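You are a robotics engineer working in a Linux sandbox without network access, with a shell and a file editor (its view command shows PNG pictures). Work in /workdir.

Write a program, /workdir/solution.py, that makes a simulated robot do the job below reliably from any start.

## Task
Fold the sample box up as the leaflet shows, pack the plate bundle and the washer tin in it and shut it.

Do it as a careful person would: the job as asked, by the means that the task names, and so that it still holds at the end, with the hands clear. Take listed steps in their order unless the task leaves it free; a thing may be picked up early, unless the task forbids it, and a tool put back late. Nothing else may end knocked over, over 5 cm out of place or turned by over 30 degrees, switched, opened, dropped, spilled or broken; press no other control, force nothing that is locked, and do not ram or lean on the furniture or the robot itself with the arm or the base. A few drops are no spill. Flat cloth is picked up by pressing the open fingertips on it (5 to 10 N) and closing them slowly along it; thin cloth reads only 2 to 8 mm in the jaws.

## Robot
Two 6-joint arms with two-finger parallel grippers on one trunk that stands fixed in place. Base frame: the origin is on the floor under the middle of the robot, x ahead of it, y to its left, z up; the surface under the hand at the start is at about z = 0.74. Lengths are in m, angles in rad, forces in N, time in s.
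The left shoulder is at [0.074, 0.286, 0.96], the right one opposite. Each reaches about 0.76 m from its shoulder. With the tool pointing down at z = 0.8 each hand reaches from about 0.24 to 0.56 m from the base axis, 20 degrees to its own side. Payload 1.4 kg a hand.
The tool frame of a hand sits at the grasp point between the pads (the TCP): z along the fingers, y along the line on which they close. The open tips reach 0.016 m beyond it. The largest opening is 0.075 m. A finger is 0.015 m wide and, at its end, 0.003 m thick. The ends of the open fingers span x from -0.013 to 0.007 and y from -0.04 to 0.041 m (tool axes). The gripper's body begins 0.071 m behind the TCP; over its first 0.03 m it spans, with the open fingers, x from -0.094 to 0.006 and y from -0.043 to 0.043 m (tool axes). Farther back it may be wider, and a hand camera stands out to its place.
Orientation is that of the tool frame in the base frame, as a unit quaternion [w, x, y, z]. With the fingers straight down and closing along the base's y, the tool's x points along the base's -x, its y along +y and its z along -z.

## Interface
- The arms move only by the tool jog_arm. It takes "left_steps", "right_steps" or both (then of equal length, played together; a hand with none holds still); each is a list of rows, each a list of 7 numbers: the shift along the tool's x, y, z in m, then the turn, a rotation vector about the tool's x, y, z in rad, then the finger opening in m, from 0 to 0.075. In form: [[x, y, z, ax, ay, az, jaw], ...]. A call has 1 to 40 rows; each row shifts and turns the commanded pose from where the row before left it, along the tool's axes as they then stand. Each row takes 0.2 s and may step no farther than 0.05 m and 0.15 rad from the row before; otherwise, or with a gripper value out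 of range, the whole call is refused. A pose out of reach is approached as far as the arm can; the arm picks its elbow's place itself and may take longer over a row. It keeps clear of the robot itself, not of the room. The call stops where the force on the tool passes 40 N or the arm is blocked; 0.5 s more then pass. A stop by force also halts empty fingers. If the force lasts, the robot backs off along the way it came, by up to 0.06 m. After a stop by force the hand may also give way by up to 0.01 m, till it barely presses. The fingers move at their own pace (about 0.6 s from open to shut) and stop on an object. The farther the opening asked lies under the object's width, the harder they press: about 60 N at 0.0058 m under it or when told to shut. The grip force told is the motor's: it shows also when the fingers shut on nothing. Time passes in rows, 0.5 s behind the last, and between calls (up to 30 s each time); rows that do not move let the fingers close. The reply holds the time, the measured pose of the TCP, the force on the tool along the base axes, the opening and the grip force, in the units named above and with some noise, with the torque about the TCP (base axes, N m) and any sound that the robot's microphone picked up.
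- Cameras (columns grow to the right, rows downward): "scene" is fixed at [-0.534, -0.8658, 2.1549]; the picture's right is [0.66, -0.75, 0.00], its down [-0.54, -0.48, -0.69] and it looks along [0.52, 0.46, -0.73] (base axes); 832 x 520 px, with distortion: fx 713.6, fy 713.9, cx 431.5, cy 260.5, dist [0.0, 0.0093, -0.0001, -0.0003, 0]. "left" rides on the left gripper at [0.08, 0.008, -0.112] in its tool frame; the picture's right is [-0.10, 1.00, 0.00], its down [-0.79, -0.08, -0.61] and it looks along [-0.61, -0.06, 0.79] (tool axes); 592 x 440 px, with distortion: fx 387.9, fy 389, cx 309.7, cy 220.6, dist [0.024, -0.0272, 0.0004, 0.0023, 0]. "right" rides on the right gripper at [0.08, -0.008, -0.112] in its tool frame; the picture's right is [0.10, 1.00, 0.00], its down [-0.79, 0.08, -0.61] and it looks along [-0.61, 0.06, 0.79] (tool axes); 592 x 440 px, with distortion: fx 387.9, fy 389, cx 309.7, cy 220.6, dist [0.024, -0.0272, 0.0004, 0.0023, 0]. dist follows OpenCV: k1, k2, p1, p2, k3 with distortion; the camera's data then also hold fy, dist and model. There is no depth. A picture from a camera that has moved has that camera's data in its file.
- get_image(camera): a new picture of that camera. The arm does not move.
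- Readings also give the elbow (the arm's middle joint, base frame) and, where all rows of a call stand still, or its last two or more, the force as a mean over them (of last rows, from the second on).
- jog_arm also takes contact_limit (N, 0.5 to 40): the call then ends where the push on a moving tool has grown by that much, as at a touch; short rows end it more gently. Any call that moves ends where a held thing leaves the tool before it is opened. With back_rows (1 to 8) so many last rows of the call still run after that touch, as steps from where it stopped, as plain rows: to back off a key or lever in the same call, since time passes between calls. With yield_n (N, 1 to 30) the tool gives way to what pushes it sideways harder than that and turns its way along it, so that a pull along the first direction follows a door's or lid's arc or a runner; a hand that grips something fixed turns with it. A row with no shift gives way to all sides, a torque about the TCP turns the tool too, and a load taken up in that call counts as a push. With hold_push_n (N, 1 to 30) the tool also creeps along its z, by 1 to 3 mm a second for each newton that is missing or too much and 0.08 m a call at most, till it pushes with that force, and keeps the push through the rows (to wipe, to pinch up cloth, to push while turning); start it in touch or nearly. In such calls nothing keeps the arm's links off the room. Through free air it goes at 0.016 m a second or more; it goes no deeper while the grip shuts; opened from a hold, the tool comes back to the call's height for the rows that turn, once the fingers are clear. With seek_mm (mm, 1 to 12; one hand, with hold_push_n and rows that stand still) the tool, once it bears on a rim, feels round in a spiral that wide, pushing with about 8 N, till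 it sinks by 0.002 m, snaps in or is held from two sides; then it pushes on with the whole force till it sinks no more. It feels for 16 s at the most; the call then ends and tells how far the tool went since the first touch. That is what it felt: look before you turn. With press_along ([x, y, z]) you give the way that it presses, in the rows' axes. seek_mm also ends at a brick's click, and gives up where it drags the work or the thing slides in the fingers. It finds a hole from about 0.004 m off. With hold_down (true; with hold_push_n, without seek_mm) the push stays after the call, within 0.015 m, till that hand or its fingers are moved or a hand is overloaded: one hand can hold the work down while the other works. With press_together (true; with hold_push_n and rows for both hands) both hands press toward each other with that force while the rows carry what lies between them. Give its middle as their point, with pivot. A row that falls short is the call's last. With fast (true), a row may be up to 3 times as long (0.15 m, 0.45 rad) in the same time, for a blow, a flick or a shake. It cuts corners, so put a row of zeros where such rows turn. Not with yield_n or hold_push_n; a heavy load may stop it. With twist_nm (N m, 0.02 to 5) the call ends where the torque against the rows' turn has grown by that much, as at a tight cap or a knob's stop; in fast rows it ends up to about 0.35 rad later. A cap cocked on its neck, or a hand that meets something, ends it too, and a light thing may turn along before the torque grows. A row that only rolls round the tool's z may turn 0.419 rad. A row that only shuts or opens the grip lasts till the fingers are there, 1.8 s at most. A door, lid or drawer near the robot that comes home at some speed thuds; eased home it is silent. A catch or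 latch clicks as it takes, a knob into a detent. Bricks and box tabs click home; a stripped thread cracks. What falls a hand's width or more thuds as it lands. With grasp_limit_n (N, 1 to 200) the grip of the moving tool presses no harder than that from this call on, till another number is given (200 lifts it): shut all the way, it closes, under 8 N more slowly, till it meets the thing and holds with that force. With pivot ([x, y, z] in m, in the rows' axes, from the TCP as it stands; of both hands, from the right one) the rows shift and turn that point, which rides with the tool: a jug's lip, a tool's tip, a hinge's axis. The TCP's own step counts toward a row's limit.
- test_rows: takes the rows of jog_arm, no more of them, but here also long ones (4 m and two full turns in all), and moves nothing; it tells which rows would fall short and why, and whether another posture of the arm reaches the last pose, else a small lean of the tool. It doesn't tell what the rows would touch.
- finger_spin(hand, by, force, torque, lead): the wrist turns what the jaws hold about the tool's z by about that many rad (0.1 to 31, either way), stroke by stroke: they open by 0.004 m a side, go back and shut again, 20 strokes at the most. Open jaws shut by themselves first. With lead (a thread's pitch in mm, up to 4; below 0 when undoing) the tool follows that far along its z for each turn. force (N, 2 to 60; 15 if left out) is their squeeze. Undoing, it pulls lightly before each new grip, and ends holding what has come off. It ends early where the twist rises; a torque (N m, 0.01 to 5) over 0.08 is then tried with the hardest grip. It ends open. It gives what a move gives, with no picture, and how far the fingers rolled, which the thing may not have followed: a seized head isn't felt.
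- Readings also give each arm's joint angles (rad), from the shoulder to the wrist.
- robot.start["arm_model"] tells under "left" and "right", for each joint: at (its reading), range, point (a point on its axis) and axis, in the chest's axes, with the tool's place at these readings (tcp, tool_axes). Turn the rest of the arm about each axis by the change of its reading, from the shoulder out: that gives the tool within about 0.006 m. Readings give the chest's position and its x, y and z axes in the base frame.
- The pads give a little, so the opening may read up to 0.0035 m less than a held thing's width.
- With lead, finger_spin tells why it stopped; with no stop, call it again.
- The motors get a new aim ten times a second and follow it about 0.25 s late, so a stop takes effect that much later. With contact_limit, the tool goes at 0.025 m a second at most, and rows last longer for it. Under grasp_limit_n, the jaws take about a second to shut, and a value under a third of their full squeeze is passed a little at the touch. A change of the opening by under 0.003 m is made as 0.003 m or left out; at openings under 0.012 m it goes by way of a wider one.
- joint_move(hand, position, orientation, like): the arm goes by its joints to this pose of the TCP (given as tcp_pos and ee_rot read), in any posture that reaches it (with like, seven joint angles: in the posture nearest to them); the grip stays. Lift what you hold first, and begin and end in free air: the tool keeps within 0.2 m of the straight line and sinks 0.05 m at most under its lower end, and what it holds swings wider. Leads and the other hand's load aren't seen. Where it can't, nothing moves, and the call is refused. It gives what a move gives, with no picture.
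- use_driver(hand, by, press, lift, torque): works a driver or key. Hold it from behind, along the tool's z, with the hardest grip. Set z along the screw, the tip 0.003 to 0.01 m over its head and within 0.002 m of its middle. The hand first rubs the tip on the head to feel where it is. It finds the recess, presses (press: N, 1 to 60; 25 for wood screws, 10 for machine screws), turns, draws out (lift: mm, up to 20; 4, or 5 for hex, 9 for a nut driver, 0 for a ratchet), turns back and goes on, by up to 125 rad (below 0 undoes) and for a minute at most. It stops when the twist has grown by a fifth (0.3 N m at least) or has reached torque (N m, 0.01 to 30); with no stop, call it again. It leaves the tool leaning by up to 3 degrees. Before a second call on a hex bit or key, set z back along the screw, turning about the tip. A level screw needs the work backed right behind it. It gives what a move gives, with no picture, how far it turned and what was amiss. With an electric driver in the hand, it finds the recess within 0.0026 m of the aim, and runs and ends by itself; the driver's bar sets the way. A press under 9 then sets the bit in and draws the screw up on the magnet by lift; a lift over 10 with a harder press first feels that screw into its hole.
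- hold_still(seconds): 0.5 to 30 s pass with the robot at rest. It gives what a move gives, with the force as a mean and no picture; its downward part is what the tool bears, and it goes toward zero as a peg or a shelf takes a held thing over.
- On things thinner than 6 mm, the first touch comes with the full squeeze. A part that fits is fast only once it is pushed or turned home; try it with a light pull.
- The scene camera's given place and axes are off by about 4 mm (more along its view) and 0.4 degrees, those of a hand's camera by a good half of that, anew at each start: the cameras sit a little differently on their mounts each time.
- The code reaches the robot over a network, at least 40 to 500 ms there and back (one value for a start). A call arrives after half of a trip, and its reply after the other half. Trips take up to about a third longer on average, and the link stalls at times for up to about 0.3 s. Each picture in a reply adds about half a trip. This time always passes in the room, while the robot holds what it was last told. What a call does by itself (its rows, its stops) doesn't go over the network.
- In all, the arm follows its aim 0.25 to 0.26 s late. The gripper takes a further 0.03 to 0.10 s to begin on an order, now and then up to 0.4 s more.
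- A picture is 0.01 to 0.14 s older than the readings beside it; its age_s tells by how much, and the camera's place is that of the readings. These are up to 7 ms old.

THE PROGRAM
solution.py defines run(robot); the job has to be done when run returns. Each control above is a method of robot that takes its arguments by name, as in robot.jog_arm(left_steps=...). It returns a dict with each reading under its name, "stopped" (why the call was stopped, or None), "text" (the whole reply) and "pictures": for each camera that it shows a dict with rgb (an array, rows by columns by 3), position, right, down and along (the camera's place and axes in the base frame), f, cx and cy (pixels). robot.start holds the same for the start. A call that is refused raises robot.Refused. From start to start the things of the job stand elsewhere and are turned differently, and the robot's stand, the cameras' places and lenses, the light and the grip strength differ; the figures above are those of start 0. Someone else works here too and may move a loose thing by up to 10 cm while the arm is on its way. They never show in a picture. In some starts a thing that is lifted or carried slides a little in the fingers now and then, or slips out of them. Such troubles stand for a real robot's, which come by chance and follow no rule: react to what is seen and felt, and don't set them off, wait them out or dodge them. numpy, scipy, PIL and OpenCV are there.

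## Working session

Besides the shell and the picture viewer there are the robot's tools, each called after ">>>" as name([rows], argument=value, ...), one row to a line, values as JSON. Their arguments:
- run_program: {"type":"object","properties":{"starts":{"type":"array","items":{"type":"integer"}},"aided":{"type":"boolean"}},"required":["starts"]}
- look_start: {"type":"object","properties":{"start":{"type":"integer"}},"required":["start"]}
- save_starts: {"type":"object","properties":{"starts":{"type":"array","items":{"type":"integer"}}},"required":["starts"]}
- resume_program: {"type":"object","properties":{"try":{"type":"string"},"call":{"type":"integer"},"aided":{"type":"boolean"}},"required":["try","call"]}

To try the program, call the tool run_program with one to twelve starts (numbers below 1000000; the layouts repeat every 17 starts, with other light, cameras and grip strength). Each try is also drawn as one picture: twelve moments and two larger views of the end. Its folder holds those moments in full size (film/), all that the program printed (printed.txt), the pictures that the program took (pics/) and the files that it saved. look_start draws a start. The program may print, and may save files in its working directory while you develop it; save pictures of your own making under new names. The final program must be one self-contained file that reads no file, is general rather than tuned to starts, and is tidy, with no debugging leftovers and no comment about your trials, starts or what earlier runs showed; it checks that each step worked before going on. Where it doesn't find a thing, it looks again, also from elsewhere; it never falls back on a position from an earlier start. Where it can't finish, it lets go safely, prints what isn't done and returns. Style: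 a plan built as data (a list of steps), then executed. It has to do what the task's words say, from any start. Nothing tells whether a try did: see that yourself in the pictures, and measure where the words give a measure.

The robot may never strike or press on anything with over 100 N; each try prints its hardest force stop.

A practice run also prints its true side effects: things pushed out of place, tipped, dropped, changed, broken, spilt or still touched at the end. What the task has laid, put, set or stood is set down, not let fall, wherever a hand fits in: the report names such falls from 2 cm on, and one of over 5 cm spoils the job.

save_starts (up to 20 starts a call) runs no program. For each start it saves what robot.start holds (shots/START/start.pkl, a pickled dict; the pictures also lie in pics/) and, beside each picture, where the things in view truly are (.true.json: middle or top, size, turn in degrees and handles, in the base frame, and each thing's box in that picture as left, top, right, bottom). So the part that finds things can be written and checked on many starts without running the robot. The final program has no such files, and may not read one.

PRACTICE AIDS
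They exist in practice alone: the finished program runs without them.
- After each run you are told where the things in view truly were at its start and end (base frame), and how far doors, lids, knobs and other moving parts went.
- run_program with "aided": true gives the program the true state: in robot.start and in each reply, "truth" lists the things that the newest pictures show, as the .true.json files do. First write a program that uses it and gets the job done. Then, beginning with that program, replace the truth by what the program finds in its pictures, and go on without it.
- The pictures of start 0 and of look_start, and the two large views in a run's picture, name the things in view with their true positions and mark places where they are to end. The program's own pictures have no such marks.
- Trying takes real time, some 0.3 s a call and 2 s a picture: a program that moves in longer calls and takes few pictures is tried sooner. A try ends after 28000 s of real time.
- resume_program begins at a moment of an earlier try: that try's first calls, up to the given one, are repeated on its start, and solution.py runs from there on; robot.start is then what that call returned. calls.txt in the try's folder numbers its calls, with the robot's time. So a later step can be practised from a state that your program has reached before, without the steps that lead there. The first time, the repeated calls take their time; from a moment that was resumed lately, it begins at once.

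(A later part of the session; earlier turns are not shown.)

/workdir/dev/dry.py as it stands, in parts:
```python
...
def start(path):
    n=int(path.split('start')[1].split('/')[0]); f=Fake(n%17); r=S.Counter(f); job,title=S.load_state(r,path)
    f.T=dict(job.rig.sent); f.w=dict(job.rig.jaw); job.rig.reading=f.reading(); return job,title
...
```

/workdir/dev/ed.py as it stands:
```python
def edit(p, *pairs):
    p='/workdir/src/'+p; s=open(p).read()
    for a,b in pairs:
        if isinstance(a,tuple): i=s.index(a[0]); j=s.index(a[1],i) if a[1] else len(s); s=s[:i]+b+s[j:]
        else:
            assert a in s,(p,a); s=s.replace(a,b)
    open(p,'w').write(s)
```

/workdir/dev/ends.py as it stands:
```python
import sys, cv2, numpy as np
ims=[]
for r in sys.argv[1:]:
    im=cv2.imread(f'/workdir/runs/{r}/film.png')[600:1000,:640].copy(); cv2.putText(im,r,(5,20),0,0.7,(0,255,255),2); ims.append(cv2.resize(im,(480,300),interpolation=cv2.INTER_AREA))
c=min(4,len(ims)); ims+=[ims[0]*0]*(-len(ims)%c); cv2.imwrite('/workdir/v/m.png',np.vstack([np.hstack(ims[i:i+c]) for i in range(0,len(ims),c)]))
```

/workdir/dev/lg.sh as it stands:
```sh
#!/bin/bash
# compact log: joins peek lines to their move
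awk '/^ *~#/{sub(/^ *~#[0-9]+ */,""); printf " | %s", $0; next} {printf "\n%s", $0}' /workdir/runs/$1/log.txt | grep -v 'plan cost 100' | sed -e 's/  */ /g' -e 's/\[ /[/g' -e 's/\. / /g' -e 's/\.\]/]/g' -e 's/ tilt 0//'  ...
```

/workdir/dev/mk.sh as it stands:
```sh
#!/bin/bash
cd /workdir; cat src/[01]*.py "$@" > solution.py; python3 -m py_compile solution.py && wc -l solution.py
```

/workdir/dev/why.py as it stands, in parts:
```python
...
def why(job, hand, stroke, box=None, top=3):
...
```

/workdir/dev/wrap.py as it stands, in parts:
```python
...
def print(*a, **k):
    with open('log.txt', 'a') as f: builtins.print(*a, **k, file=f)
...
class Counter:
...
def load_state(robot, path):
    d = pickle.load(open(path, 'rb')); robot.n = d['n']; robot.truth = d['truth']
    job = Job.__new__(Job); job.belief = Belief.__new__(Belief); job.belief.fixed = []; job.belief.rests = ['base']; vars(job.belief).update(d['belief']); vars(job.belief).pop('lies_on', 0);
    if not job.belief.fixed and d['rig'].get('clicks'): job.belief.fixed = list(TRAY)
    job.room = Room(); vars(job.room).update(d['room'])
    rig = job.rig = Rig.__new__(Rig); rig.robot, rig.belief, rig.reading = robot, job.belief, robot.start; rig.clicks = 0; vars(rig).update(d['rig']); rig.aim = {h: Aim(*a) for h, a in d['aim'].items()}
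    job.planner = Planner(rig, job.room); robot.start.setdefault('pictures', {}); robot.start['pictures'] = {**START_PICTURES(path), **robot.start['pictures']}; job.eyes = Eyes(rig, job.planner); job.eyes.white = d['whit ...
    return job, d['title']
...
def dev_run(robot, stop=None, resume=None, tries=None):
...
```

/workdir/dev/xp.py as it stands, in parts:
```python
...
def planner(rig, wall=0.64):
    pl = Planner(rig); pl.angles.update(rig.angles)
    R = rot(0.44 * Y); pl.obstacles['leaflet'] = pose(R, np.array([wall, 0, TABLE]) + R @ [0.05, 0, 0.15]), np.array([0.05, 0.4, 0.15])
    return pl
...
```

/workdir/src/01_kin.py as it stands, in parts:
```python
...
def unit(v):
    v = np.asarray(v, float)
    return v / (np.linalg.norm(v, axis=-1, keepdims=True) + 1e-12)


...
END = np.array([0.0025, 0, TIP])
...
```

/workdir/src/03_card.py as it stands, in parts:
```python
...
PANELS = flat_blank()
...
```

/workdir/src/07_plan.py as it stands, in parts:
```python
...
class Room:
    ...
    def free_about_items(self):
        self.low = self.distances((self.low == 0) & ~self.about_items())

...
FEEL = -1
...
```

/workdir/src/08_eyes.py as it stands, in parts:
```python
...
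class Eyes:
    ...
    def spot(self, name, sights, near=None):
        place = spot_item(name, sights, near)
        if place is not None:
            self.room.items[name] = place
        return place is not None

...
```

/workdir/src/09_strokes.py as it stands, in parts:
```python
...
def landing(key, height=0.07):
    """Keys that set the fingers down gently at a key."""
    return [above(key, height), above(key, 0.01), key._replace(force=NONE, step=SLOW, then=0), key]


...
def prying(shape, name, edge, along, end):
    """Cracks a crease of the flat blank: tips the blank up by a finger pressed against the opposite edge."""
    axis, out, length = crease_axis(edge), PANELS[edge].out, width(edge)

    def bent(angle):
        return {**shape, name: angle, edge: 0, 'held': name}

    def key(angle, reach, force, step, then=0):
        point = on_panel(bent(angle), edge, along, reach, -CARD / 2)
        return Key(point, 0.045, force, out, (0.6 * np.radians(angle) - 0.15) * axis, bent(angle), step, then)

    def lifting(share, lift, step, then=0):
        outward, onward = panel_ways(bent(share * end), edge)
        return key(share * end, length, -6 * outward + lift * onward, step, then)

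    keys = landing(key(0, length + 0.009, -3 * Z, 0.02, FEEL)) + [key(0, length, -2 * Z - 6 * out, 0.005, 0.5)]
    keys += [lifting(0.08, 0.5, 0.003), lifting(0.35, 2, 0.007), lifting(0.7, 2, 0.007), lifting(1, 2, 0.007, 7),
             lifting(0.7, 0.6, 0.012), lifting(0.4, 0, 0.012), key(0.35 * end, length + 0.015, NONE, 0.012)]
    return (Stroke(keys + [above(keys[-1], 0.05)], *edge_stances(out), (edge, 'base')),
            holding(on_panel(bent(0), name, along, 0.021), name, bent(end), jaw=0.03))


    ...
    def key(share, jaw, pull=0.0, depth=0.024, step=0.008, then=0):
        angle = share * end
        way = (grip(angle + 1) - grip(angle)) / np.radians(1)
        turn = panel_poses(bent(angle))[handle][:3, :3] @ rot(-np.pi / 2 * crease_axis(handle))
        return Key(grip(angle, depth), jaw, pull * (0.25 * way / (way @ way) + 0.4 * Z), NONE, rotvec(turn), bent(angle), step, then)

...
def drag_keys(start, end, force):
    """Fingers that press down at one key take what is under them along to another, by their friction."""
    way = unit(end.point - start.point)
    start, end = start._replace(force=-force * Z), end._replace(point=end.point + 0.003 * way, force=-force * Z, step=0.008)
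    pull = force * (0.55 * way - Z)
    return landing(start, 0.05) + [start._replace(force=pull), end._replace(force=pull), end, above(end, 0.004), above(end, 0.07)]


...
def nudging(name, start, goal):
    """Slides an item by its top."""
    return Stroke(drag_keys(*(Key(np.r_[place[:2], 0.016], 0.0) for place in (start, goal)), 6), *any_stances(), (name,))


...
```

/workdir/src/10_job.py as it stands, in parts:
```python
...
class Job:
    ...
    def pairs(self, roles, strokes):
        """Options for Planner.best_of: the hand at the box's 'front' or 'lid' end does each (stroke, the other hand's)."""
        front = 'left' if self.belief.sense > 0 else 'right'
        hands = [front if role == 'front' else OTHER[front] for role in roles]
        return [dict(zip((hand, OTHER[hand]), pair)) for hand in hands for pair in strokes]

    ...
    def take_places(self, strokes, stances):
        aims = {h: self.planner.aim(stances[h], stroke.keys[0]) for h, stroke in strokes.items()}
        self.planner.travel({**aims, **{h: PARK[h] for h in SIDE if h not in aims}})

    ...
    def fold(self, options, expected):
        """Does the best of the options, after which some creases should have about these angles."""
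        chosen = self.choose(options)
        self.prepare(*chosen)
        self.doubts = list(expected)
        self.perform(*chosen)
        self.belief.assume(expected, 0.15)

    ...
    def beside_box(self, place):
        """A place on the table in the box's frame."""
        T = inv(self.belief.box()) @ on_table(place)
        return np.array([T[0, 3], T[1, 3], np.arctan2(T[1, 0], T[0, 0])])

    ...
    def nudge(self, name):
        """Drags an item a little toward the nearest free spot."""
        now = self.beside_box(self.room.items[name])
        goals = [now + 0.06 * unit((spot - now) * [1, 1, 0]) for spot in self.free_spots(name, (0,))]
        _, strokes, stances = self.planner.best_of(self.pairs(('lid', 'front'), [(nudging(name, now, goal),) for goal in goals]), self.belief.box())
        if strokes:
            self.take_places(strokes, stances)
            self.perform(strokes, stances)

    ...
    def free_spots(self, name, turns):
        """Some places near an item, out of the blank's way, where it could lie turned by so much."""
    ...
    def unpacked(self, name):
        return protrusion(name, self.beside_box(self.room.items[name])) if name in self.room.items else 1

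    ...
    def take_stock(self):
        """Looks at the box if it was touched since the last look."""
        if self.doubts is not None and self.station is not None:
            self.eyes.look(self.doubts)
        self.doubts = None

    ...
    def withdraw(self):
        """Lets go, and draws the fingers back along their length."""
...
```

```bash
cd /workdir/dev; cat > /tmp/e.py <<'EOF'
from ed import edit
edit('09_strokes.py', ("landing(start, 0.05) + [start", "landing(start) + [start"))
edit('10_job.py',
 ('''"""Drags an item a little toward the nearest free spot."""''', '''"""Drags an item that lies outside the tray a little toward a free spot."""'''),
 ("        if strokes:\n            self.take_places(strokes, stances)\n            self.perform", "        if strokes and self.unpacked(name) > 0.08:\n            self.take_places(strokes, stances)\n            self.perform"),
)
EOF
PYTHONPATH=$PYTHONPATH:. python3 /tmp/e.py; cd ..; dev/mk.sh dev/wrap.py dev/full.py; cd dev; cat > t5.py <<'EOF'
from why import *
job,title=start('/workdir/runs/105_start49/state0049.pkl')
name='plate bundle'; job.room.free_about_items()
now=job.beside_box(job.room.items[name]); goals=[now + 0.06 * S.unit((spot - now) * [1, 1, 0]) for spot in job.free_spots(name, (0,))]
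for g in goals[:2]: print((g-now)*1000); why(job,'right',S.nudging(name,now,g),top=2)
EOF
python3 t5.py; cd ..; cat > dev/x.py <<'EOF'
def run(robot): dev_run(robot, resume='/workdir/runs/105_start49/state0049.pkl')
EOF
dev/mk.sh dev/wrap.py dev/x.py
```

```text
2448 solution.py
[-44.5 -40.2   0. ]
right cost 1.7 z [0.32, -0.56, -0.76] x [0.38, -0.66, 0.64] margin 0.40@0 share 1.00 room 29@5 trunk 8@0 work 16@5 
right cost 1.7 z [0.45, -0.46, -0.76] x [0.54, -0.54, 0.64] margin 0.33@8 share 1.00 room 26@5 trunk 8@0 work 16@5 
[-41.2 -43.6   0. ]
right cost 1.7 z [0.32, -0.56, -0.76] x [0.38, -0.66, 0.64] margin 0.40@0 share 1.00 room 22@5 trunk 8@0 work 16@5 
right cost 1.7 z [0.45, -0.46, -0.76] x [0.54, -0.54, 0.64] margin 0.34@8 share 1.00 room 22@5 trunk 8@0 work 16@5 
2448 solution.py
```

>>> resume_program(try="105_start49", call=49, aided=true)

```text
start 49: the program ran to its end; ended at 2012 s after 637 calls; force stops 0; side effects: none; picture: runs/107_start49/film.png
truly, at the start (base frame, m): sample box middle [0.326, 0.072, 0.741], turned -3.0 degrees; plate bundle middle [0.261, -0.228, 0.748], turned -57.0 degrees; sample box inside top [0.326, 0.074, 0.743], turned -3.0 degrees; washer tin middle [0.406, -0.211, 0.748], turned -77.0 degrees; sample box back wall middle [0.332, 0.181, 0.741], turned to -0.0 degrees (shut 90.0, open 0.0); sample box left side middle [0.212, 0.079, 0.741], turned to -0.0 degrees (shut 90.0, open 0.0); sample box right side middle [0.44, 0.065, 0.741], turned to -0.0 degrees (shut 90.0, open 0.0); sample box front wall middle [0.32, -0.037, 0.741], turned to -0.0 degrees (shut 90.0, open 0.0); sample box inner wall middle [0.316, -0.098, 0.741], turned to 0.0 degrees (shut 90.0, open 0.0); sample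 box wall top middle [0.318, -0.068, 0.741], turned to -0.0 degrees (shut 90.0, open 0.0); sample box left back ear middle [0.218, 0.186, 0.741], turned to 0.0 degrees (shut 90.0, open 0.0); sample box right back ear middle [0.446, 0.173, 0.741], turned to 0.0 degrees (shut 90.0, open 0.0); sample box left front ear middle [0.206, -0.029, 0.741], turned to -0.0 degrees (shut 90.0, open 0.0); sample box right front ear middle [0.433, -0.042, 0.741], turned to -0.0 degrees (shut 90.0, open 0.0); folding leaflet middle [0.588, 0.147, 0.873], turned -96.0 degrees; sample box lid middle [0.338, 0.285, 0.741], turned to 0.0 degrees (shut 90.0, open 0.0)
truly, at the end (base frame, m): sample box middle [0.33, -0.086, 0.741], turned 4.0 degrees; folded work shirt middle [0.34, 0.646, 0.769], turned -89.0 degrees; sample box wall top middle [0.335, -0.164, 0.797], turned to 83.2 degrees (shut 90.0, open 0.0); sample box front wall middle [0.335, -0.167, 0.769], turned to 89.5 degrees (shut 90.0, open 0.0); sample box inner wall middle [0.335, -0.16, 0.77], turned to 96.0 degrees (shut 90.0, open 0.0)
truly, parts that move: sample box back wall turns from 90 (shut) to 0 (open) degrees: -0 at the start, -3.6 to 90.4 on the way, 87.9 at the end; sample box left side turns from 90 (shut) to 0 (open) degrees: -0 at the start, -0 to 143.1 on the way, 90.1 at the end; sample box right side turns from 90 (shut) to 0 (open) degrees: -0 at the start, -0 to 146.6 on the way, 89.7 at the end; sample box front wall turns from 90 (shut) to 0 (open) degrees: -0 at the start, -0 to 90.5 on the way, 89.5 at the end; sample box inner wall turns from 90 (shut) to 0 (open) degrees: 0 at the start, 0 to 109.9 on the way, 96 at the end; sample box wall top turns from 90 (shut) to 0 (open) degrees: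 -0 at the start, -0 to 96.7 on the way, 83.2 at the end; sample box left back ear turns from 90 (shut) to 0 (open) degrees: 0 at the start, -18.9 to 156.4 on the way, 89.5 at the end; sample box right back ear turns from 90 (shut) to 0 (open) degrees: 0 at the start, -23.9 to 153.9 on the way, 89.5 at the end
END None
```

```bash
cd /workdir; cat dev/sm.sh; W=150 dev/lg.sh 107_start49 | grep -v "^ fit" | grep -v "plan cost 100" | grep -v "^ *$" | grep -v " aim \| spot \| grip \| of 12 " | sed 's/ {.*} at/ at/' | cut -c1-130 | head -130
```

```text
#!/bin/bash
# only the eventful steps: retries, failures, mismatches
for r in "$@"; do echo -n "--- $r"; grep -E '^===|^[a-z].*: |!!|\*\*|^END|Trace|Error' /workdir/runs/$r/log.txt | awk '/^ +[a-z]+ -?[0-9]/{s="";for(i=1;i<NF;i+=2) if($(i+1)~/!!/) s=s" "$i" "$(i+1); printf " {%s}", s; next} /^===/{sub(/^=== /,""); sub(/ attempt 0/,""); gsub(/ the /," "); printf "\n%s", $0; next} {sub(/^ */,""); sub(/^[a-z ]*: /,""); printf " | %s", substr($0,1,90)}' | sed -E 's/ \| \*\* #[0-9]+ heard: click, click$//' | grep -E 'attempt|\||\{' | sed '1s/^/\n/'; echo; done | grep .
=== #49 0s move the plate bundle aside attempt 0
 plan cost 1.2 option 8 of 16 at [327.5 75.5] 3.1s
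 ** #52 right hand out of reach, approached as far as the arm can: row 16 (row 16: the arm would meet the robot's body; short by
move the plate bundle aside: an arm was stopped: out of reach
 #60 104s cpu10 base [327.4 75.6 -2.8] err [1.4 3.6 0.5]
=== #60 104s move the plate bundle aside attempt 1
 plan cost 1.2 option 15 of 16 at [327.4 75.6] 3.2s
 ** #63 right hand out of reach, approached as far as the arm can: row 12 (row 12: the arm would meet the robot's body; short by
move the plate bundle aside: an arm was stopped: out of reach
 #71 128s cpu20 base [327.5 75.5 -2.9] err [1.5 3.5 0.5]
=== #71 128s move the plate bundle aside attempt 2
 plan cost 1.3 option 15 of 16 at [327.5 75.5] 3.2s
 ** #74 right hand out of reach, approached as far as the arm can: row 13 (row 13: the arm would meet the robot's body; short by
move the plate bundle aside: an arm was stopped: out of reach
 #82 154s cpu30 base [327.2 75.5 -2.9] err [1.1 3.5 0.5]
=== #82 154s move the plate bundle aside attempt 2
 plan cost 1.3 option 13 of 16 at [327.2 75.5] 3.1s
 #93 188s cpu40 base [327.3 75 -2.9] err [1.3 3 0.5]
 nw 2(0)
=== #93 188s move the plate bundle aside attempt 2
 plan cost 3.1 option 53 of 96 at [327.3 75 ] 4.7s
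=== #107 229s move the washer tin aside attempt 0
 plan cost 0.0 option 120 of 240 at [327.3 75 ] 6.3s
=== #120 260s slide the blank into reach attempt 0
 #127 273s cpu55 base [326.1 27 -2.3] err [2.4 2.2 0.4]
 #134 289s cpu57 base [329.7 -24.1 0.1] err [2.9 1.5 0.4]
 #141 305s cpu59 base [328.1 -61.8 1.3] err [2.7 -0.1 0.2]
 #148 322s cpu61 base [329.6 -97.7 2.9] err [2.8 -0.4 0.2]
 #155 337s cpu63 base [331.8 -108.2 4.1] err [3.5 0.6 0.3]
=== #155 337s crack the first side attempt 0
 plan cost 2.7 option 3 of 4 at [331.8 -108.2] 1.6s
 plan cost 2.7 option 3 of 4 at [331.8 -108.2] 1.5s
 #171 390s cpu69 base [332 -106.7 3.8] err [3.7 1 0.4]
 ns 28(17!!)
=== #171 390s stand the first side up attempt 0
 plan cost 2.7 option 1 of 3 at [342.5 -150 ] 1.2s
 #178 418s cpu84 base [339.9 -141.6 14.9] err [3.2 0.2 0.5]
 ns 19(18)
 #185 431s cpu86 base [346.4 -149.5 19.5] err [3.9 0.5 0.4]
 ns 17(18)
 #192 445s cpu87 base [339.2 -150.9 20.2] err [4.2 0.5 0.2]
 ns 17(18)
 plan cost 4.0 option 1 of 3 at [339.2 -150.9] 1.0s
 #205 488s cpu91 base [340.4 -151.3 20.7] err [5.3 0.3 0.7]
 ns 84(85) nfe -8(-7) nbe -7(-7)
=== #205 488s crack the second side attempt 0
 plan cost 3.1 option 6 of 24 at [330 -110] 2.7s
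 #212 509s cpu98 base [331.6 -114.4 8.5] err [4.9 1.1 0.4]
 ns 83(84) nfe -7(-7) nbe -7(-7)
 #219 523s cpu100 base [329.9 -110.3 5.8] err [3.8 0.6 0.2]
 ns 84(84) nfe -7(-7) nbe -7(-7)
 plan cost 3.3 option 6 of 24 at [329.9 -110.3] 2.3
 #230 557s cpu104 base [329.9 -111 6 ] err [3.2 0.2 0.3]
 ns 83(83) nfe -7(-7) nbe -6(-7) fs 12(14)
=== #230 557s stand the second side up attempt 0
 plan cost 0.8 option 2 of 3 at [329.9 -111 ] 3.5s
 #242 598s cpu113 base [330.3 -111.4 5.8] err [4.4 0.4 0.3]
 ns 83(83) nfe -7(-7~) nbe -7(-7) fs 86(87) ffe -9(-9) fbe -9(-10)
=== #242 598s turn the far back ear in attempt 0
 #253 634s cpu119 base [320.3 -116.7 3.2] err [5.9 -0.1 0.2]
 ns 83(83) nfe -7(-7) nbe -7(-7) fs 87(87) ffe -9(-9) fbe 17(18)
=== #253 634s turn the far back ear in attempt 1
 #264 667s cpu123 base [319.1 -117 3.1] err [5.2 -0.3 0.2]
 ns 83(83) nfe -7(-7) nbe -8(-7) fs 79(78) ffe -9(-9) fbe 86(86)
=== #264 667s turn the near back ear in attempt 0
 #271 713s cpu254 base [369.1 -115.9 5.5] err [5.2 0.5 0.6]
 wt -3(0) ns 82(83) nfe -8(-7) nbe -7(-7) fs 79(78) ffe -8(-9~) fbe 87(86)
 #278 730s cpu256 base [374.9 -109.2 9.4] err [4.7 0.6 0.6]
 wt -3(0) ns 82(83) nfe -8(-7) nbe -7(-7) fs 79(78) ffe -8(-9~) fbe 86(86)
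 #289 758s cpu263 base [404.2 -112.1 14.8] err [5.5 0.6 0.5]
 wt -3(0) iw 2(0) ns 83(85) nfe -8(-7) nbe 23(22) fs 79(78~) ffe -7(-9~) fbe 86(86)
=== #289 758s turn the near back ear in attempt 1
 #296 803s cpu302 base [382.2 -109.2 11.7] err [4 -0.1 0.4]
 wt -4(0) iw 3(0~) ns 84(84) nfe -8(-7) nbe 22(22) fs 79(78) ffe -8(-9~) fbe 86(86)
 #303 817s cpu304 base [357.6 -103.8 7.1] err [5.3 1.8 0.4]
 wt -4(0) iw 4(0~) ns 84(84) nfe -8(-7) nbe 22(22) fs 79(78) ffe -8(-9~) fbe 85(86)
 #310 829s cpu306 base [345 -112.6 2.5] err [4.3 1.7 0.4]
 wt -4(0) iw 4(0~) ns 84(84) nfe -8(-7) nbe 21(22) fs 77(78) ffe -8(-9~) fbe 85(86)
 #317 845s cpu307 base [333.8 -106.9 0.6] err [5.3 1.4 0.4]
 wt -4(0) iw 3(0~) ns 84(84) nfe -8(-7) nbe 21(22) fs 77(78) fw 2(1) ffe -8(-9~) fbe 85(86)
 #328 874s cpu311 base [332.6 -108.1 0.3] err [3.9 0.3 0.2]
 wt -4(0) iw 4(0~) ns 80(80) nfe -8(-7) nbe 87(88) fs 79(78) ffe -8(-9~) fbe 86(86)
=== #328 874s turn the far front ear in attempt 0
 plan cost 0.4 option 2 of 6 at [332.6 -108.1] 1.0s
 #340 907s cpu314 base [332.7 -108.4 0.4] err [4 -0 0.2]
 wt -4(0) iw 3(0) ns 79(80) nfe -8(-7) nbe 87(88) fs 78(79) ffe 88(88) fbe 86(86)
=== #340 907s turn the near front ear in attempt 0
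 plan cost 25.1 option 5 of 6 at [332.7 -108.4] 1.3s
 plan cost 14.2 option 3 of 6 at [330 -110] 1.1s
 plan cost 27.2 option 3 of 6 at [317.5 -110 ] 1.2s
 plan cost 5.0 option 3 of 6 at [342.5 -110 ] 1.1s
 #347 924s cpu321 base [337.7 -109.5 2.8] err [4.3 0.2 0.3]
 wt -5(0) iw 4(0) ns 79(80) nfe -8(-7) nbe 88(87) fs 79(79~) ffe 87(87) fbe 86(86)
 plan cost 14.2 option 3 of 6 at [337.7 -109.5] 1.2s
 #358 956s cpu323 base [336.5 -108.5 2.7] err [3 1.2 0.2]
 wt -6(0) iw 4(0) ns 78(78) nfe 84(84) nbe 87(87) fs 79(79) ffe 87(87) fbe 86(86~)
=== #358 956s crack the front wall attempt 0
 #365 999s cpu356 base [328.6 -111.4 -3.2] err [3 1.2 0 ]
 wt -6(0!!) iw 4(0~) ns 79(78) nfe 83(84) nbe 86(87) fs 79(79) ffe 87(87) fbe 85(86)
 #372 1013s cpu358 base [324.5 -111.6 -5.8] err [3.2 1 0.2]
 wt -7(0!!) iw 4(0~) ns 78(78) nw 2(1) nfe 83(84) nbe 86(87) fs 79(79) ffe 87(87) fbe 86(86)
 #379 1028s cpu359 base [319.1 -109 -6 ] err [3 1 0.3]
 wt -7(0!!) iw 5(0~) ns 78(78) nw 2(1) nfe 84(84) nbe 86(87) fs 78(79) ffe 87(87) fbe 86(86)
crack the front wall: a hand finds no free way
 #386 1045s cpu364 base [319.2 -109.4 -6 ] err [3 0.6 0.2]
 wt -7(0!!) iw 5(0) ns 77(78) nw 3(1) nfe 84(84) nbe 85(87) fs 78(79) ffe 86(87) fbe 86(86)
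=== #386 1045s crack the front wall attempt 1
 #393 1081s cpu388 base [319.8 -79.6 -6.4] err [2.7 0.1 -0 ]
 wt -6(0!!) iw 6(0) ns 77(78) nw 2(1) nfe 84(84) nbe 85(87) fs 78(79) ffe 87(87) fbe 85(85)
 #400 1094s cpu389 base [318.9 -71.7 -6.6] err [2.8 -0.1 0.2]
 wt -6(0!!) iw 6(0) ns 77(78) nw 2(1) nfe 84(84) nbe 84(87) fs 78(79) ffe 87(87) fbe 85(85)
 #413 1135s cpu393 base [320.1 -70.8 -6.3] err [3.7 1 0.4]
 fw 7(7) ns 79(78) nfe 83(84) nbe 86(87) fs 79(79) ffe 86(87) fbe 85(85)
=== #413 1135s crack the front wall attempt 2
 plan cost 6.4 option 7 of 16 at [320.1 -70.8] 1.8s
 plan cost 17.3 option 7 of 16 at [330 -70] 1.8s
 plan cost 7.3 option 14 of 16 at [355 -110] 2.8s
 plan cost 9.9 option 5 of 16 at [305 -110] 2.0s
 plan cost 4.1 option 12 of 16 at [355 -110] 3.1s
 #420 1179s cpu450 base [342.1 -106.1 -0.1] err [4.1 0.2 0.1]
 fw 9(9) ns 79(78) nfe 82(83) nbe 86(86) fs 78(79) ffe 85(87) fbe 84(85)
 #427 1193s cpu452 base [347.5 -111.2 2.6] err [3.2 -0.4 0.1]
 fw 9(10) ns 79(78) nfe 82(83) nbe 87(86) fs 78(79) ffe 85(87) fbe 85(85)
 #434 1205s cpu454 base [353.5 -106 4.2] err [2.9 -0.1 0.1]
 fw 9(10) ns 79(78) nfe 82(83) nbe 87(86) fs 78(79~) ffe 85(87~) fbe 86(85)
 plan cost 4.3 option 12 of 16 at [353.5 -106 ] 2.9s
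 #446 1249s cpu458 base [353.9 -104.6 4.6] err [3.5 1.3 0.4]
 fw 8(8) ns 78(78) nfe 82(83) nbe 88(86) fs 78(79~) ffe 85(87) fbe 86(85)
=== #446 1249s roll the front wall over attempt 0
 plan cost 2.2 option 0 of 2 at [353.9 -104.6] 0.2s
```

```bash
cd /workdir; dev/sm.sh 107_start49 105_start20 105_start24 105_start17 105_start18 105_start30 105_start33 | cut -c1-200; python3 dev/ends.py 107_start49 105_start20 105_start24 105_start17 105_start18 105_start30 105_start33
```

```text
--- 107_start49
#49 0s move plate bundle aside | ** #52 right hand out of reach, approached as far as the arm can: row 16 (row 16: the arm  | an arm was stopped: out of reach
#60 104s move plate bundle aside attempt 1 | ** #63 right hand out of reach, approached as far as the arm can: row 12 (row 12: the arm  | an arm was stopped: out of reach
#71 128s move plate bundle aside attempt 2 | ** #74 right hand out of reach, approached as far as the arm can: row 13 (row 13: the arm  | an arm was stopped: out of reach
#82 154s move plate bundle aside attempt 2 | no hand could grip the plate bundle where it lay
#93 188s move plate bundle aside attempt 2
#155 337s crack first side { ns 28(17!!)}
#253 634s turn far back ear in attempt 1
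#289 758s turn near back ear in attempt 1
#358 956s crack front wall { wt -6(0!!)} { wt -7(0!!)} { wt -7(0!!)} | a hand finds no free way { wt -7(0!!)}
#386 1045s crack front wall attempt 1 { wt -6(0!!)} { wt -6(0!!)}
#413 1135s crack front wall attempt 2
#499 1409s crack flap attempt 1
#638 1862s shut lid { wt 90(83!!)} { wt 90(83!!) iw 90(96!!) nw 92(101!!) fw 92(102!!)} | END None 2012s
--- 105_start20
#107 272s crack far side attempt 1
#245 737s crack far wing attempt 1
#334 1100s pack plate bundle | the fingers missed the plate bundle
#349 1132s pack plate bundle attempt 1
#383 1219s shut lid { nw 92(102!!) fw 92(102!!)} | END None 1253s
--- 105_start24
#92 180s slide blank into reach attempt 1
#114 241s crack far side attempt 1
#272 727s crack flap attempt 1
#313 881s fold far wing in attempt 1
#368 1099s pack plate bundle | the fingers missed the plate bundle
#383 1126s pack plate bundle attempt 1
#419 1213s shut lid { nw 92(100!!) fw 92(102!!)} | END None 1245s
--- 105_start17
#65 178s crack near side { nw 0(13!!)}
#76 222s stand near side up { nw 0(13!!)}
#88 262s turn far back ear in { nw 0(12!!)}
#145 443s crack front wall attempt 1
#187 579s crack far wing attempt 1
#306 1019s shut lid { nw 92(102!!) fw 92(102!!)} | END None 1054s
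--- 105_start18
#73 175s crack far side attempt 1
#87 223s crack far side attempt 2
#195 601s roll front wall over | !! #205 stopped in row 13 (left hand): the held thing left the tool; the commanded pose is
#254 782s crack flap attempt 1
#369 1204s shut lid { nw 92(102!!) fw 92(102!!)} | END None 1243s
--- 105_start30
#190 550s crack front wall attempt 1
#253 750s crack flap attempt 1
#351 1109s pack washer tin | the washer tin is not where it was
#368 1145s pack washer tin attempt 1
#393 1210s shut lid { nw 92(100!!) fw 92(102!!)} | END None 1242s
--- 105_start33
#95 199s stand far side up | the hands find no room for it
#100 207s stand far side up attempt 1
#119 263s crack near side { nw 1(11!!)}
#348 1012s shut lid { fw 92(102!!) fbe 83(90!!)} | END None 1047s
```

View /workdir/v/m.png

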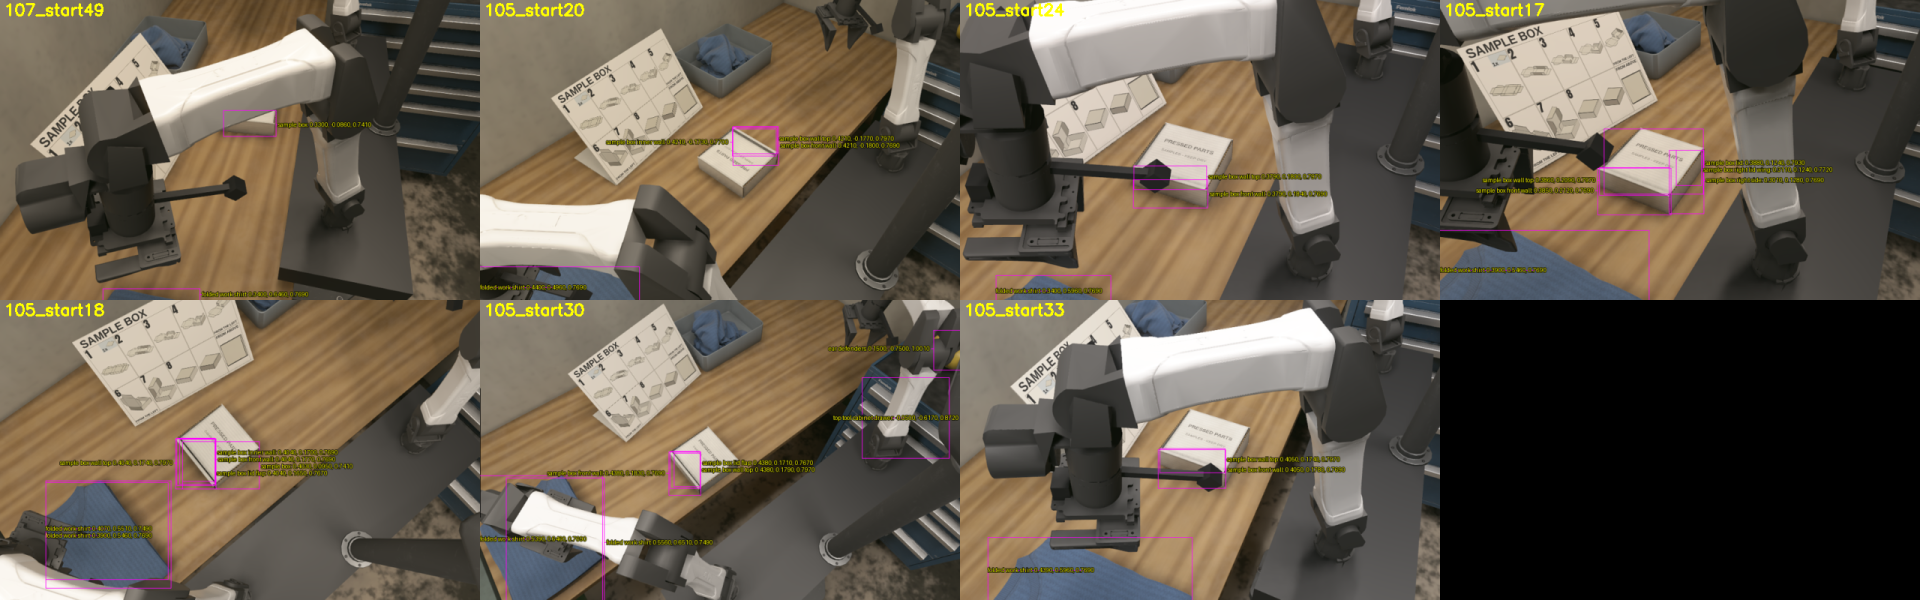

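```bash
cd /workdir; for r in 105_start20 105_start24 105_start18 105_start17 105_start30 105_start33; do echo "--- $r"; W=150 dev/lg.sh $r | grep -v "^ fit" | grep -v "plan cost 100" | grep -v "^ *$" | sed -n '/crack the far side attempt 0/,/stand the far side up attempt 0/p' | grep -v " 74\.\| 73\.[0-9]\] miss \| 1[12][0-9]\.*[0-9]* *\] miss\|===\|of 12" | sed -E "s/, \[[-0-9., ]*\]\)/)/g; s/ cpu[0-9]*//; s/ w[0-9.]*$//" | cut -c1-120; done
```

```text
--- 105_start20
 plan cost 0.4 option 3 of 4 {'l': ([0.0, -0.64, -0.76]), 'r': ([0.06, 0.19, -0.98])} at [406.1 -89 ] 1.8s
 #97 r aim [-107.5 -30 4.6] miss [1.9 2.1 -2.2] F [-0.9 1 20.2]
 #98 l aim [150.8 -30 1.3] miss [0.6 -1.8 2 ] F [2.2 4.1 7.4]
 #99 l aim [141.8 -30 3.2] miss [-3.2 3.8 0.6] F [7 0.6 0.9]
 #101 l aim [73.2 -30 167.9] miss [-42.4 6.5 -14.4] F [0.3 -0 -0.2]
 #107 272s base [407.3 -89.1 -0.4] err [-8.9 0.1 -0.5]
 fs 2(3)
 plan cost 0.7 option 2 of 4 {'l': ([0.0, -0.56, -0.83]), 'r': ([0.06, 0.19, -0.98])} at [407.3 -89.1] 1.4s
 #111 r aim [-107.5 -0 4.6] miss [-1.6 0.4 -1.5] F [-2.9 1.5 18.7]
 #112 l aim [150.8 -0 1.1] miss [0 -2.5 2.1] F [-0.2 1.4 9.6]
 #113 l aim [141.8 0 3.2] miss [-3.4 3 0.8] F [6.5 -0.2 -1 ]
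 #115 l aim [64.4 -0 176 ] miss [-4.9 -0.1 -7 ] F [5.9 0.4 0.6]
 #121 319s base [409.1 -91.2 1 ] err [-9.2 -0.6 -0.7]
 bw -1(2) lid 2(-1) fs 17(19)
--- 105_start24
 plan cost 0.5 option 2 of 4 {'r': ([-0.05, -0.48, -0.88]), 'l': ([0.08, 0.28, -0.96])} at [400.6 90.6] 1.1s
 #104 l aim [-107.5 0 5.4] miss [0.6 1.7 1.1] F [1 -0 21.2]
 #105 r aim [150.8 0 1 ] miss [1.6 0.2 2.2] F [-0.1 0.1 7.1]
 #106 r aim [141.8 0 3.2] miss [-36 3.7 10.5] F [0.3 0.6 1.2]
 #108 r aim [73.2 0 167.7] miss [-42.9 3.3 -12.6] F [1.7 0.9 -0.2]
 #111 l aim [-107.5 0 75.4] miss [-0.7 -0.6 -0.1] F [-2.8 1.2 -0.3]
 #114 241s base [400.8 90.2 180.3] err [10.4 -5.3 -1 ]
 plan cost 1.0 option 2 of 4 {'r': ([-0.06, -0.56, -0.83]), 'l': ([0.0, 0.3, -0.96])} at [400.8 90.2] 1.3s
 #118 l aim [-107.5 0 5.4] miss [-0.2 0.6 1 ] F [0.6 0.3 20 ]
 #119 r aim [150.8 0 1.1] miss [0.6 0 2.2] F [0.6 1.3 7.9]
 #120 r aim [141.8 0 3.4] miss [-3.2 5.6 -1.4] F [7.2 2.5 2.4]
 #122 r aim [64.4 0 176.1] miss [-38.2 3.2 -12.7] F [3.6 1.7 -0.9]
 #125 l aim [-107.5 0 75.4] miss [-2.1 -0.5 1.3] F [-3.5 1.1 -1 ]
 #128 286s base [400.6 90.7 180.2] err [10.3 -5.2 -1 ]
 fs 8(9)
--- 105_start18
 plan cost 0.4 option 3 of 4 {'r': ([0.0, -0.64, -0.76]), 'l': ([0.08, 0.28, -0.96])} at [400.8 90.7] 1.8s
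 #63 l aim [-107.5 -30 5.4] miss [2.3 1.6 -1.4] F [-0.9 0.3 21.4]
 #64 r aim [150.8 -30 1.3] miss [-0.4 1.6 3 ] F [0.5 1.8 8.3]
 #65 r aim [141.8 -30 4.3] miss [-2.5 4.7 1.1] F [6.8 1.3 0.2]
 #67 r aim [73.2 -30 168.9] miss [-43.5 3.9 -15.9] F [2 0.9 0.1]
 #70 l aim [-107.5 -30 75.4] miss [-0.1 2.3 0.8] F [3.3 -0.5 0.4]
 #73 175s base [401.5 91 180.1] err [-8.9 -1.4 0.9]
 plan cost 0.9 option 2 of 4 {'r': ([0.0, -0.64, -0.76]), 'l': ([0.06, 0.19, -0.98])} at [401.5 91 ] 1.5s
 #77 l aim [-107.5 0 4.6] miss [2.9 0.4 -1.1] F [-0.1 1.6 21.8]
 #78 r aim [150.8 0 1.3] miss [2.6 1.7 3 ] F [1.2 0.4 2.2]
 #79 r aim [141.8 0 4.3] miss [-41.1 2 8.4] F [-1 0.1 0.3]
 #81 r aim [64.4 0 177.1] miss [-40.3 6.6 -16.7] F [1.9 1.1 -0.3]
 #87 223s base [401.5 91.2 180.1] err [-9 -1.1 1 ]
 plan cost 1.0 option 2 of 4 {'r': ([-0.06, -0.64, -0.76]), 'l': ([0.0, 0.2, -0.98])} at [401.5 91.2] 1.3s
 #91 l aim [-107.5 0 4.6] miss [1.7 0.7 -1.3] F [-0.7 0.9 17.1]
 #92 r aim [150.8 0 1.3] miss [1.7 -1.3 3.1] F [-0.3 -0.3 5.5]
 #93 r aim [141.8 0 4.4] miss [-2.7 5.9 -0.5] F [7.1 0.4 0.5]
 #95 r aim [55.2 0 184.7] miss [-38.2 4.8 -16 ] F [2.1 0.3 -0.5]
 #97 r aim [145.1 0 130.4] miss [-0.7 3 0.1] F [-0.4 0.1 0.1]
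 #102 276s base [401 90.9 179.9] err [-9.3 -1.7 1 ]
 fs 8(9)
--- 105_start17
 plan cost 0.2 option 2 of 4 {'r': ([0.0, -0.56, -0.83]), 'l': ([0.06, 0.19, -0.98])} at [404.9 120.9] 1.1s
 #43 l aim [-107.5 -0 4.6] miss [2.1 -0.4 2.2] F [1.6 -0.2 24.8]
 #44 r aim [150.8 -0 1.1] miss [1.3 0.5 1.9] F [0.3 1.3 5.5]
 #45 r aim [141.8 -0 3 ] miss [-2.7 3.3 0.2] F [6.9 2.2 1.2]
 #47 r aim [73.2 -0 167.6] miss [-1.9 2.3 -4.3] F [5.5 -0.7 2.8]
 #53 136s base [406.8 120.8 180.6] err [11.1 -6 -0.9]
 fs 16(17)
--- 105_start30
 plan cost 0.6 option 3 of 4 {'r': ([0.0, -0.64, -0.76]), 'l': ([0.0, 0.2, -0.98])} at [434.2 88.7] 1.3s
 #73 l aim [-107.5 -30 4.6] miss [1.1 0.7 -0.4] F [0.6 0.3 19.5]
 #74 r aim [150.8 -30 1.3] miss [3.4 2.6 -1.3] F [0.8 1.4 1.6]
 #75 r aim [141.8 -30 -0 ] miss [-4 4.7 1.7] F [6.6 2.1 -0.2]
 #77 r aim [73.2 -30 164.6] miss [-1.3 2.2 -5.2] F [7.4 2 1.2]
 #83 203s base [435.2 88.7 178.8] err [-6.6 -4 -0.7]
 fs 15(17)
--- 105_start33
 plan cost 0.4 option 3 of 4 {'r': ([0.0, -0.64, -0.76]), 'l': ([0.0, 0.2, -0.98])} at [407 89.9] 1.9s
 #85 l aim [-107.5 -30 4.6] miss [1.7 1.4 -0 ] F [0.7 0.3 21.1]
 #86 r aim [150.8 -30 1.3] miss [1.1 -0.5 2.4] F [0.4 0.6 4.8]
 #87 r aim [141.8 -30 3.7] miss [-2.9 5.3 -1 ] F [5.9 -0.8 0.3]
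 #89 r aim [73.2 -30 168.3] miss [-3.8 2.8 -6.4] F [3 -2 3.5]
 #95 199s base [408.2 90 179.3] err [-1.5 -1.5 -0.3]
 fs 15(17)
```

```bash
cd /workdir; cat > dev/pry.py <<'EOF'
import glob,re,sys
num=lambda s:[float(x) for x in re.findall(r'-?\d+\.?\d*',s)]
for f in sorted(glob.glob('/workdir/runs/*/log.txt')):
    if int(f.split('/')[3][:3])<int(sys.argv[1]): continue
    t=open(f).read()
    for m in re.finditer(r'=== [^\n]*crack the (?:far|first) side attempt (\d)\n(.*?)(?====|END)',t,re.S):
        b=m.group(2); pl=[l for l in b.split('\n') if 'plan cost' in l and 'of 4' in l and '{' in l]
        L=[l for l in b.split('\n') if ' aim ' in l]
        k=[i for i,l in enumerate(L) if abs(abs(num(l.split('aim')[1])[0])-150.8)<0.2 and num(l.split('aim')[1])[2]<10]
        if not pl or not k or len(L)<k[0]+3 or '~#' in b: continue
        v=[num(l.split('aim')[1]) for l in L[k[0]:k[0]+3]]; st=num(pl[-1].split('{')[1]); a=re.findall(r'\b[fn]s -?\d+\((-?\d+)',b)
        print(f.split('/')[3].replace('_start','/'),m.group(1),pl[-1].split('{')[1][1],'%d'%v[0][1],'xz%+.2f'%st[5],'feel z%+.1f F%.0f'%(v[0][5],v[0][8]),'push x%+.0f y%+.0f z%+.1f Fz%+.0f'%(v[1][3],v[1][4],v[1][5],v[1][8]),'top x%+.0f'%v[2][3],'SLIP' if abs(v[2][3])>20 else '',a[-1] if a else 0)
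EOF
python3 dev/pry.py 85 | sort -t z -k2,2 | awk '{print}' | sort -k5,5 
```

```text
100/32 1 r 0 xz+0.20 feel z+0.1 F2 push x-4 y-1 z-0.3 Fz+4 top x-6  19
105/32 1 r 0 xz+0.20 feel z+0.3 F5 push x-5 y+0 z-0.4 Fz+4 top x-45 SLIP 0
089/15 0 r 0 xz+0.30 feel z+0.9 F11 push x+1 y+1 z-0.2 Fz+6 top x-1  0
105/32 0 r 0 xz+0.30 feel z+0.3 F6 push x-4 y-0 z-0.1 Fz+0 top x-44 SLIP 0
098/15 0 r 0 xz+0.39 feel z+0.8 F6 push x-3 y-2 z-0.2 Fz-0 top x-5  16
100/15 0 r 0 xz+0.39 feel z+1.4 F8 push x+2 y+1 z-0.3 Fz+1 top x-4  17
100/32 0 r 0 xz+0.39 feel z+0.3 F3 push x-2 y-1 z-0.2 Fz+4 top x-24 SLIP 9
088/15 0 r -30 xz+0.56 feel z+0.5 F3 push x+2 y-1 z+0.2 Fz+0 top x-2  0
089/2 0 r 0 xz-0.48 feel z-1.2 F1 push x-2 y+1 z-0.9 Fz+0 top x-4  0
098/11 0 r 0 xz-0.48 feel z-1.6 F0 push x-1 y-1 z-0.1 Fz+2 top x-3  17
100/29 0 r 0 xz-0.48 feel z-0.4 F1 push x-2 y+1 z-0.5 Fz+1 top x-42 SLIP 0
105/24 0 r 0 xz-0.48 feel z+2.2 F7 push x-36 y+4 z+10.5 Fz+1 top x-43 SLIP 0
086/14 0 r 0 xz-0.56 feel z+0.9 F1 push x-2 y-2 z+1.2 Fz-0 top x-3  16
086/15 0 l -30 xz-0.56 feel z+3.5 F10 push x-3 y+8 z-0.6 Fz+1 top x-3  16
086/16 0 r -30 xz-0.56 feel z+2.8 F7 push x-2 y+8 z-1.6 Fz+1 top x-5  17
088/14 0 r 0 xz-0.56 feel z-0.1 F0 push x-2 y+2 z+0.2 Fz+1 top x-4  0
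088/3 0 l -30 xz-0.56 feel z+1.8 F7 push x-2 y+5 z-0.9 Fz+5 top x-3  0
089/0 0 r 0 xz-0.56 feel z+1.8 F8 push x-2 y+4 z-0.7 Fz+1 top x-2  0
089/16 0 r -30 xz-0.56 feel z+3.5 F6 push x-1 y+4 z-1.9 Fz-1 top x-5  0
098/10 0 r 0 xz-0.56 feel z-0.1 F0 push x-2 y+2 z+2.0 Fz-0 top x-3  16
098/8 1 r 0 xz-0.56 feel z+3.1 F6 push x-4 y+7 z-1.2 Fz+3 top x-7  19
100/22 0 r -30 xz-0.56 feel z+0.4 F1 push x-1 y+3 z-0.9 Fz+1 top x-1  17
100/27 0 r -30 xz-0.56 feel z+1.0 F1 push x-2 y+2 z-0.2 Fz+0 top x-5  18
100/4 0 r -30 xz-0.56 feel z-1.6 F1 push x-2 y+1 z+0.5 Fz-0 top x-1  17
105/17 0 r 0 xz-0.56 feel z+1.9 F6 push x-3 y+3 z+0.2 Fz+1 top x-2  17
105/20 1 l 0 xz-0.56 feel z+2.1 F10 push x-3 y+3 z+0.8 Fz-1 top x-5  19
105/24 1 r 0 xz-0.56 feel z+2.2 F8 push x-3 y+6 z-1.4 Fz+2 top x-38 SLIP 9
086/9 0 r -30 xz-0.64 feel z-0.4 F-0 push x-3 y+2 z+1.3 Fz+1 top x-4  16
088/6 0 r 0 xz-0.64 feel z+3.0 F6 push x-3 y+6 z+0.3 Fz+0 top x-4  0
098/2 0 r -30 xz-0.64 feel z-1.0 F0 push x-2 y+1 z-1.3 Fz-1 top x-3  17
098/20 0 l -30 xz-0.64 feel z+2.5 F7 push x-2 y+4 z-1.1 Fz+1 top x-9  9
098/20 1 l 0 xz-0.64 feel z+1.7 F6 push x-2 y+4 z-1.4 Fz+6 top x-5  19
098/4 0 r -30 xz-0.64 feel z-2.2 F0 push x+3 y+3 z-1.6 Fz+5 top x-44 SLIP 0
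098/4 1 r -30 xz-0.64 feel z-1.4 F0 push x+2 y+2 z-1.4 Fz+0 top x-43 SLIP 0
098/4 2 r 0 xz-0.64 feel z-2.5 F0 push x+2 y+2 z-1.6 Fz+7 top x-41 SLIP 0
098/4 2 r 0 xz-0.64 feel z-2.6 F0 push x+1 y+3 z-1.3 Fz+6 top x-40 SLIP 0
098/4 2 r 0 xz-0.64 feel z-2.7 F0 push x+2 y+2 z-1.3 Fz+6 top x-42 SLIP 0
098/5 0 r -30 xz-0.64 feel z+0.9 F-0 push x-1 y+2 z+2.0 Fz-0 top x-3  17
098/8 0 r 0 xz-0.64 feel z+3.4 F7 push x-2 y+5 z-0.7 Fz-0 top x-14  9
100/19 0 r -30 xz-0.64 feel z-0.7 F0 push x-2 y+2 z-0.5 Fz-0 top x-1  17
100/26 0 r -30 xz-0.64 feel z-0.8 F0 push x-3 y+2 z+0.8 Fz+0 top x-1  17
100/29 1 r 0 xz-0.64 feel z-1.4 F2 push x-2 y+2 z-0.7 Fz+1 top x-1  18
105/18 0 r -30 xz-0.64 feel z+3.0 F8 push x-2 y+5 z+1.1 Fz+0 top x-44 SLIP 0
105/18 1 r 0 xz-0.64 feel z+3.0 F2 push x-41 y+2 z+8.4 Fz+0 top x-40 SLIP 0
105/18 2 r 0 xz-0.64 feel z+3.1 F6 push x-3 y+6 z-0.5 Fz+0 top x-38 SLIP 9
105/20 0 l -30 xz-0.64 feel z+2.0 F7 push x-3 y+4 z+0.6 Fz+1 top x-42 SLIP 3
105/30 0 r -30 xz-0.64 feel z-1.3 F2 push x-4 y+5 z+1.7 Fz-0 top x-1  17
105/33 0 r -30 xz-0.64 feel z+2.4 F5 push x-3 y+5 z-1.0 Fz+0 top x-4  17
107/49 0 l -30 xz-0.64 feel z+1.1 F8 push x+1 y-1 z+0.9 Fz+4 top x-3  17
```

```bash
cd /workdir/dev; cp ../src/09_strokes.py /tmp/09_old.py; cat > /tmp/e.py <<'EOF'
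from ed import edit
edit('09_strokes.py',
 ('''    """Cracks a crease of the flat blank: tips the blank up by a finger pressed against the opposite edge."""
''', '''    """Cracks a crease of the flat blank: tips the blank up by a finger pressed against the opposite edge. The finger
    is first pressed on the table and then eased, so that it slides against the edge without leaving the table."""
'''),
 ('''    keys = landing(key(0, length + 0.009, -3 * Z, 0.02, FEEL)) + [key(0, length, -2 * Z - 6 * out, 0.005, 0.5)]
''', '''    keys = landing(key(0, length + 0.008, -5 * Z, 0.02, FEEL)) + [key(0, length + 0.008, -9 * Z, 0.02)]
    keys += [key(0, length, -down * Z - 6 * out, 0.003) for down in (9, 8, 7, 6, 5, 4, 3, 2, 1)]
'''),
)
EOF
PYTHONPATH=$PYTHONPATH:. python3 /tmp/e.py; cd ..; ls runs/105_start18/state00* runs/105_start24/state0[01]* runs/105_start20/state0[01]*| tr '\n' ' '; cat > dev/x0.py <<'EOF'
def old_prying(shape, name, edge, along, end):
    s, h = prying(shape, name, edge, along, end); k = s.keys; out = PANELS[edge].out
    first = k[3]._replace(point=k[3].point + 0.001 * out, force=-3 * Z)
    return s._replace(keys=landing(first) + [k[5]._replace(force=-2 * Z - 6 * out, step=0.005, then=0.5)] + k[14:]), h
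def trial(robot, path, kinds, far=True):
    robot = Counter(robot); job, title = load_state(robot, path); job.better_place = lambda *a: None
    for i, kind in enumerate(kinds):
        f = {'old': old_prying, 'new': prying}[kind]
        print('=== #%d' % robot.n, 'crack the first side attempt', int(kind == 'new'))
        try:
            job.take_stock(); job.planner.whim = 0.3
            s, h = f(job.belief.shape, 'far side', 'near side', (0, -0.03)[i // 2 % 2], 16)
            s = s._replace(keys=[k._replace(then=1) if k.then == 7 else k for k in s.keys])
            job.fold(job.pairs(('front', 'lid'), [(s, h)]), {'far side': 0})
        except Failure as e: print('failed', e); job.withdraw()
    print('END')
EOF
cat > dev/x.py <<'EOF'
def run(robot): trial(robot, '/workdir/runs/105_start18/state0073.pkl', ['old', 'new'] * 5)
EOF
dev/mk.sh dev/wrap.py dev/x0.py dev/x.py
```

```text
runs/105_start18/state0002.pkl runs/105_start18/state0024.pkl runs/105_start18/state0037.pkl runs/105_start18/state0058.pkl runs/105_start18/state0073.pkl runs/105_start18/state0087.pkl runs/105_start20/state0002.pkl runs/105_start20/state0024.pkl runs/105_start20/state0037.pkl runs/105_start20/state0050.pkl runs/105_start20/state0092.pkl runs/105_start20/state0107.pkl runs/105_start20/state0121.pkl runs/105_start20/state0133.pkl runs/105_start20/state0145.pkl runs/105_start20/state0158.pkl runs/105_start20/state0169.pkl runs/105_start20/state0181.pkl runs/105_start20/state0192.pkl runs/105_start24/state0002.pkl runs/105_start24/state0024.pkl runs/105_start24/state0037.pkl runs/105_start24/state0050.pkl runs/105_start24/state0092.pkl runs/105_start24/state0099.pkl runs/105_start24/state0114.pkl runs/105_start24/state0128.pkl runs/105_start24/state0140.pkl runs/105_start24/state0151.pkl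 runs/105_start24/state0163.pkl runs/105_start24/state0174.pkl runs/105_start24/state0186.pkl runs/105_start24/state0197.pkl 2466 solution.py
```

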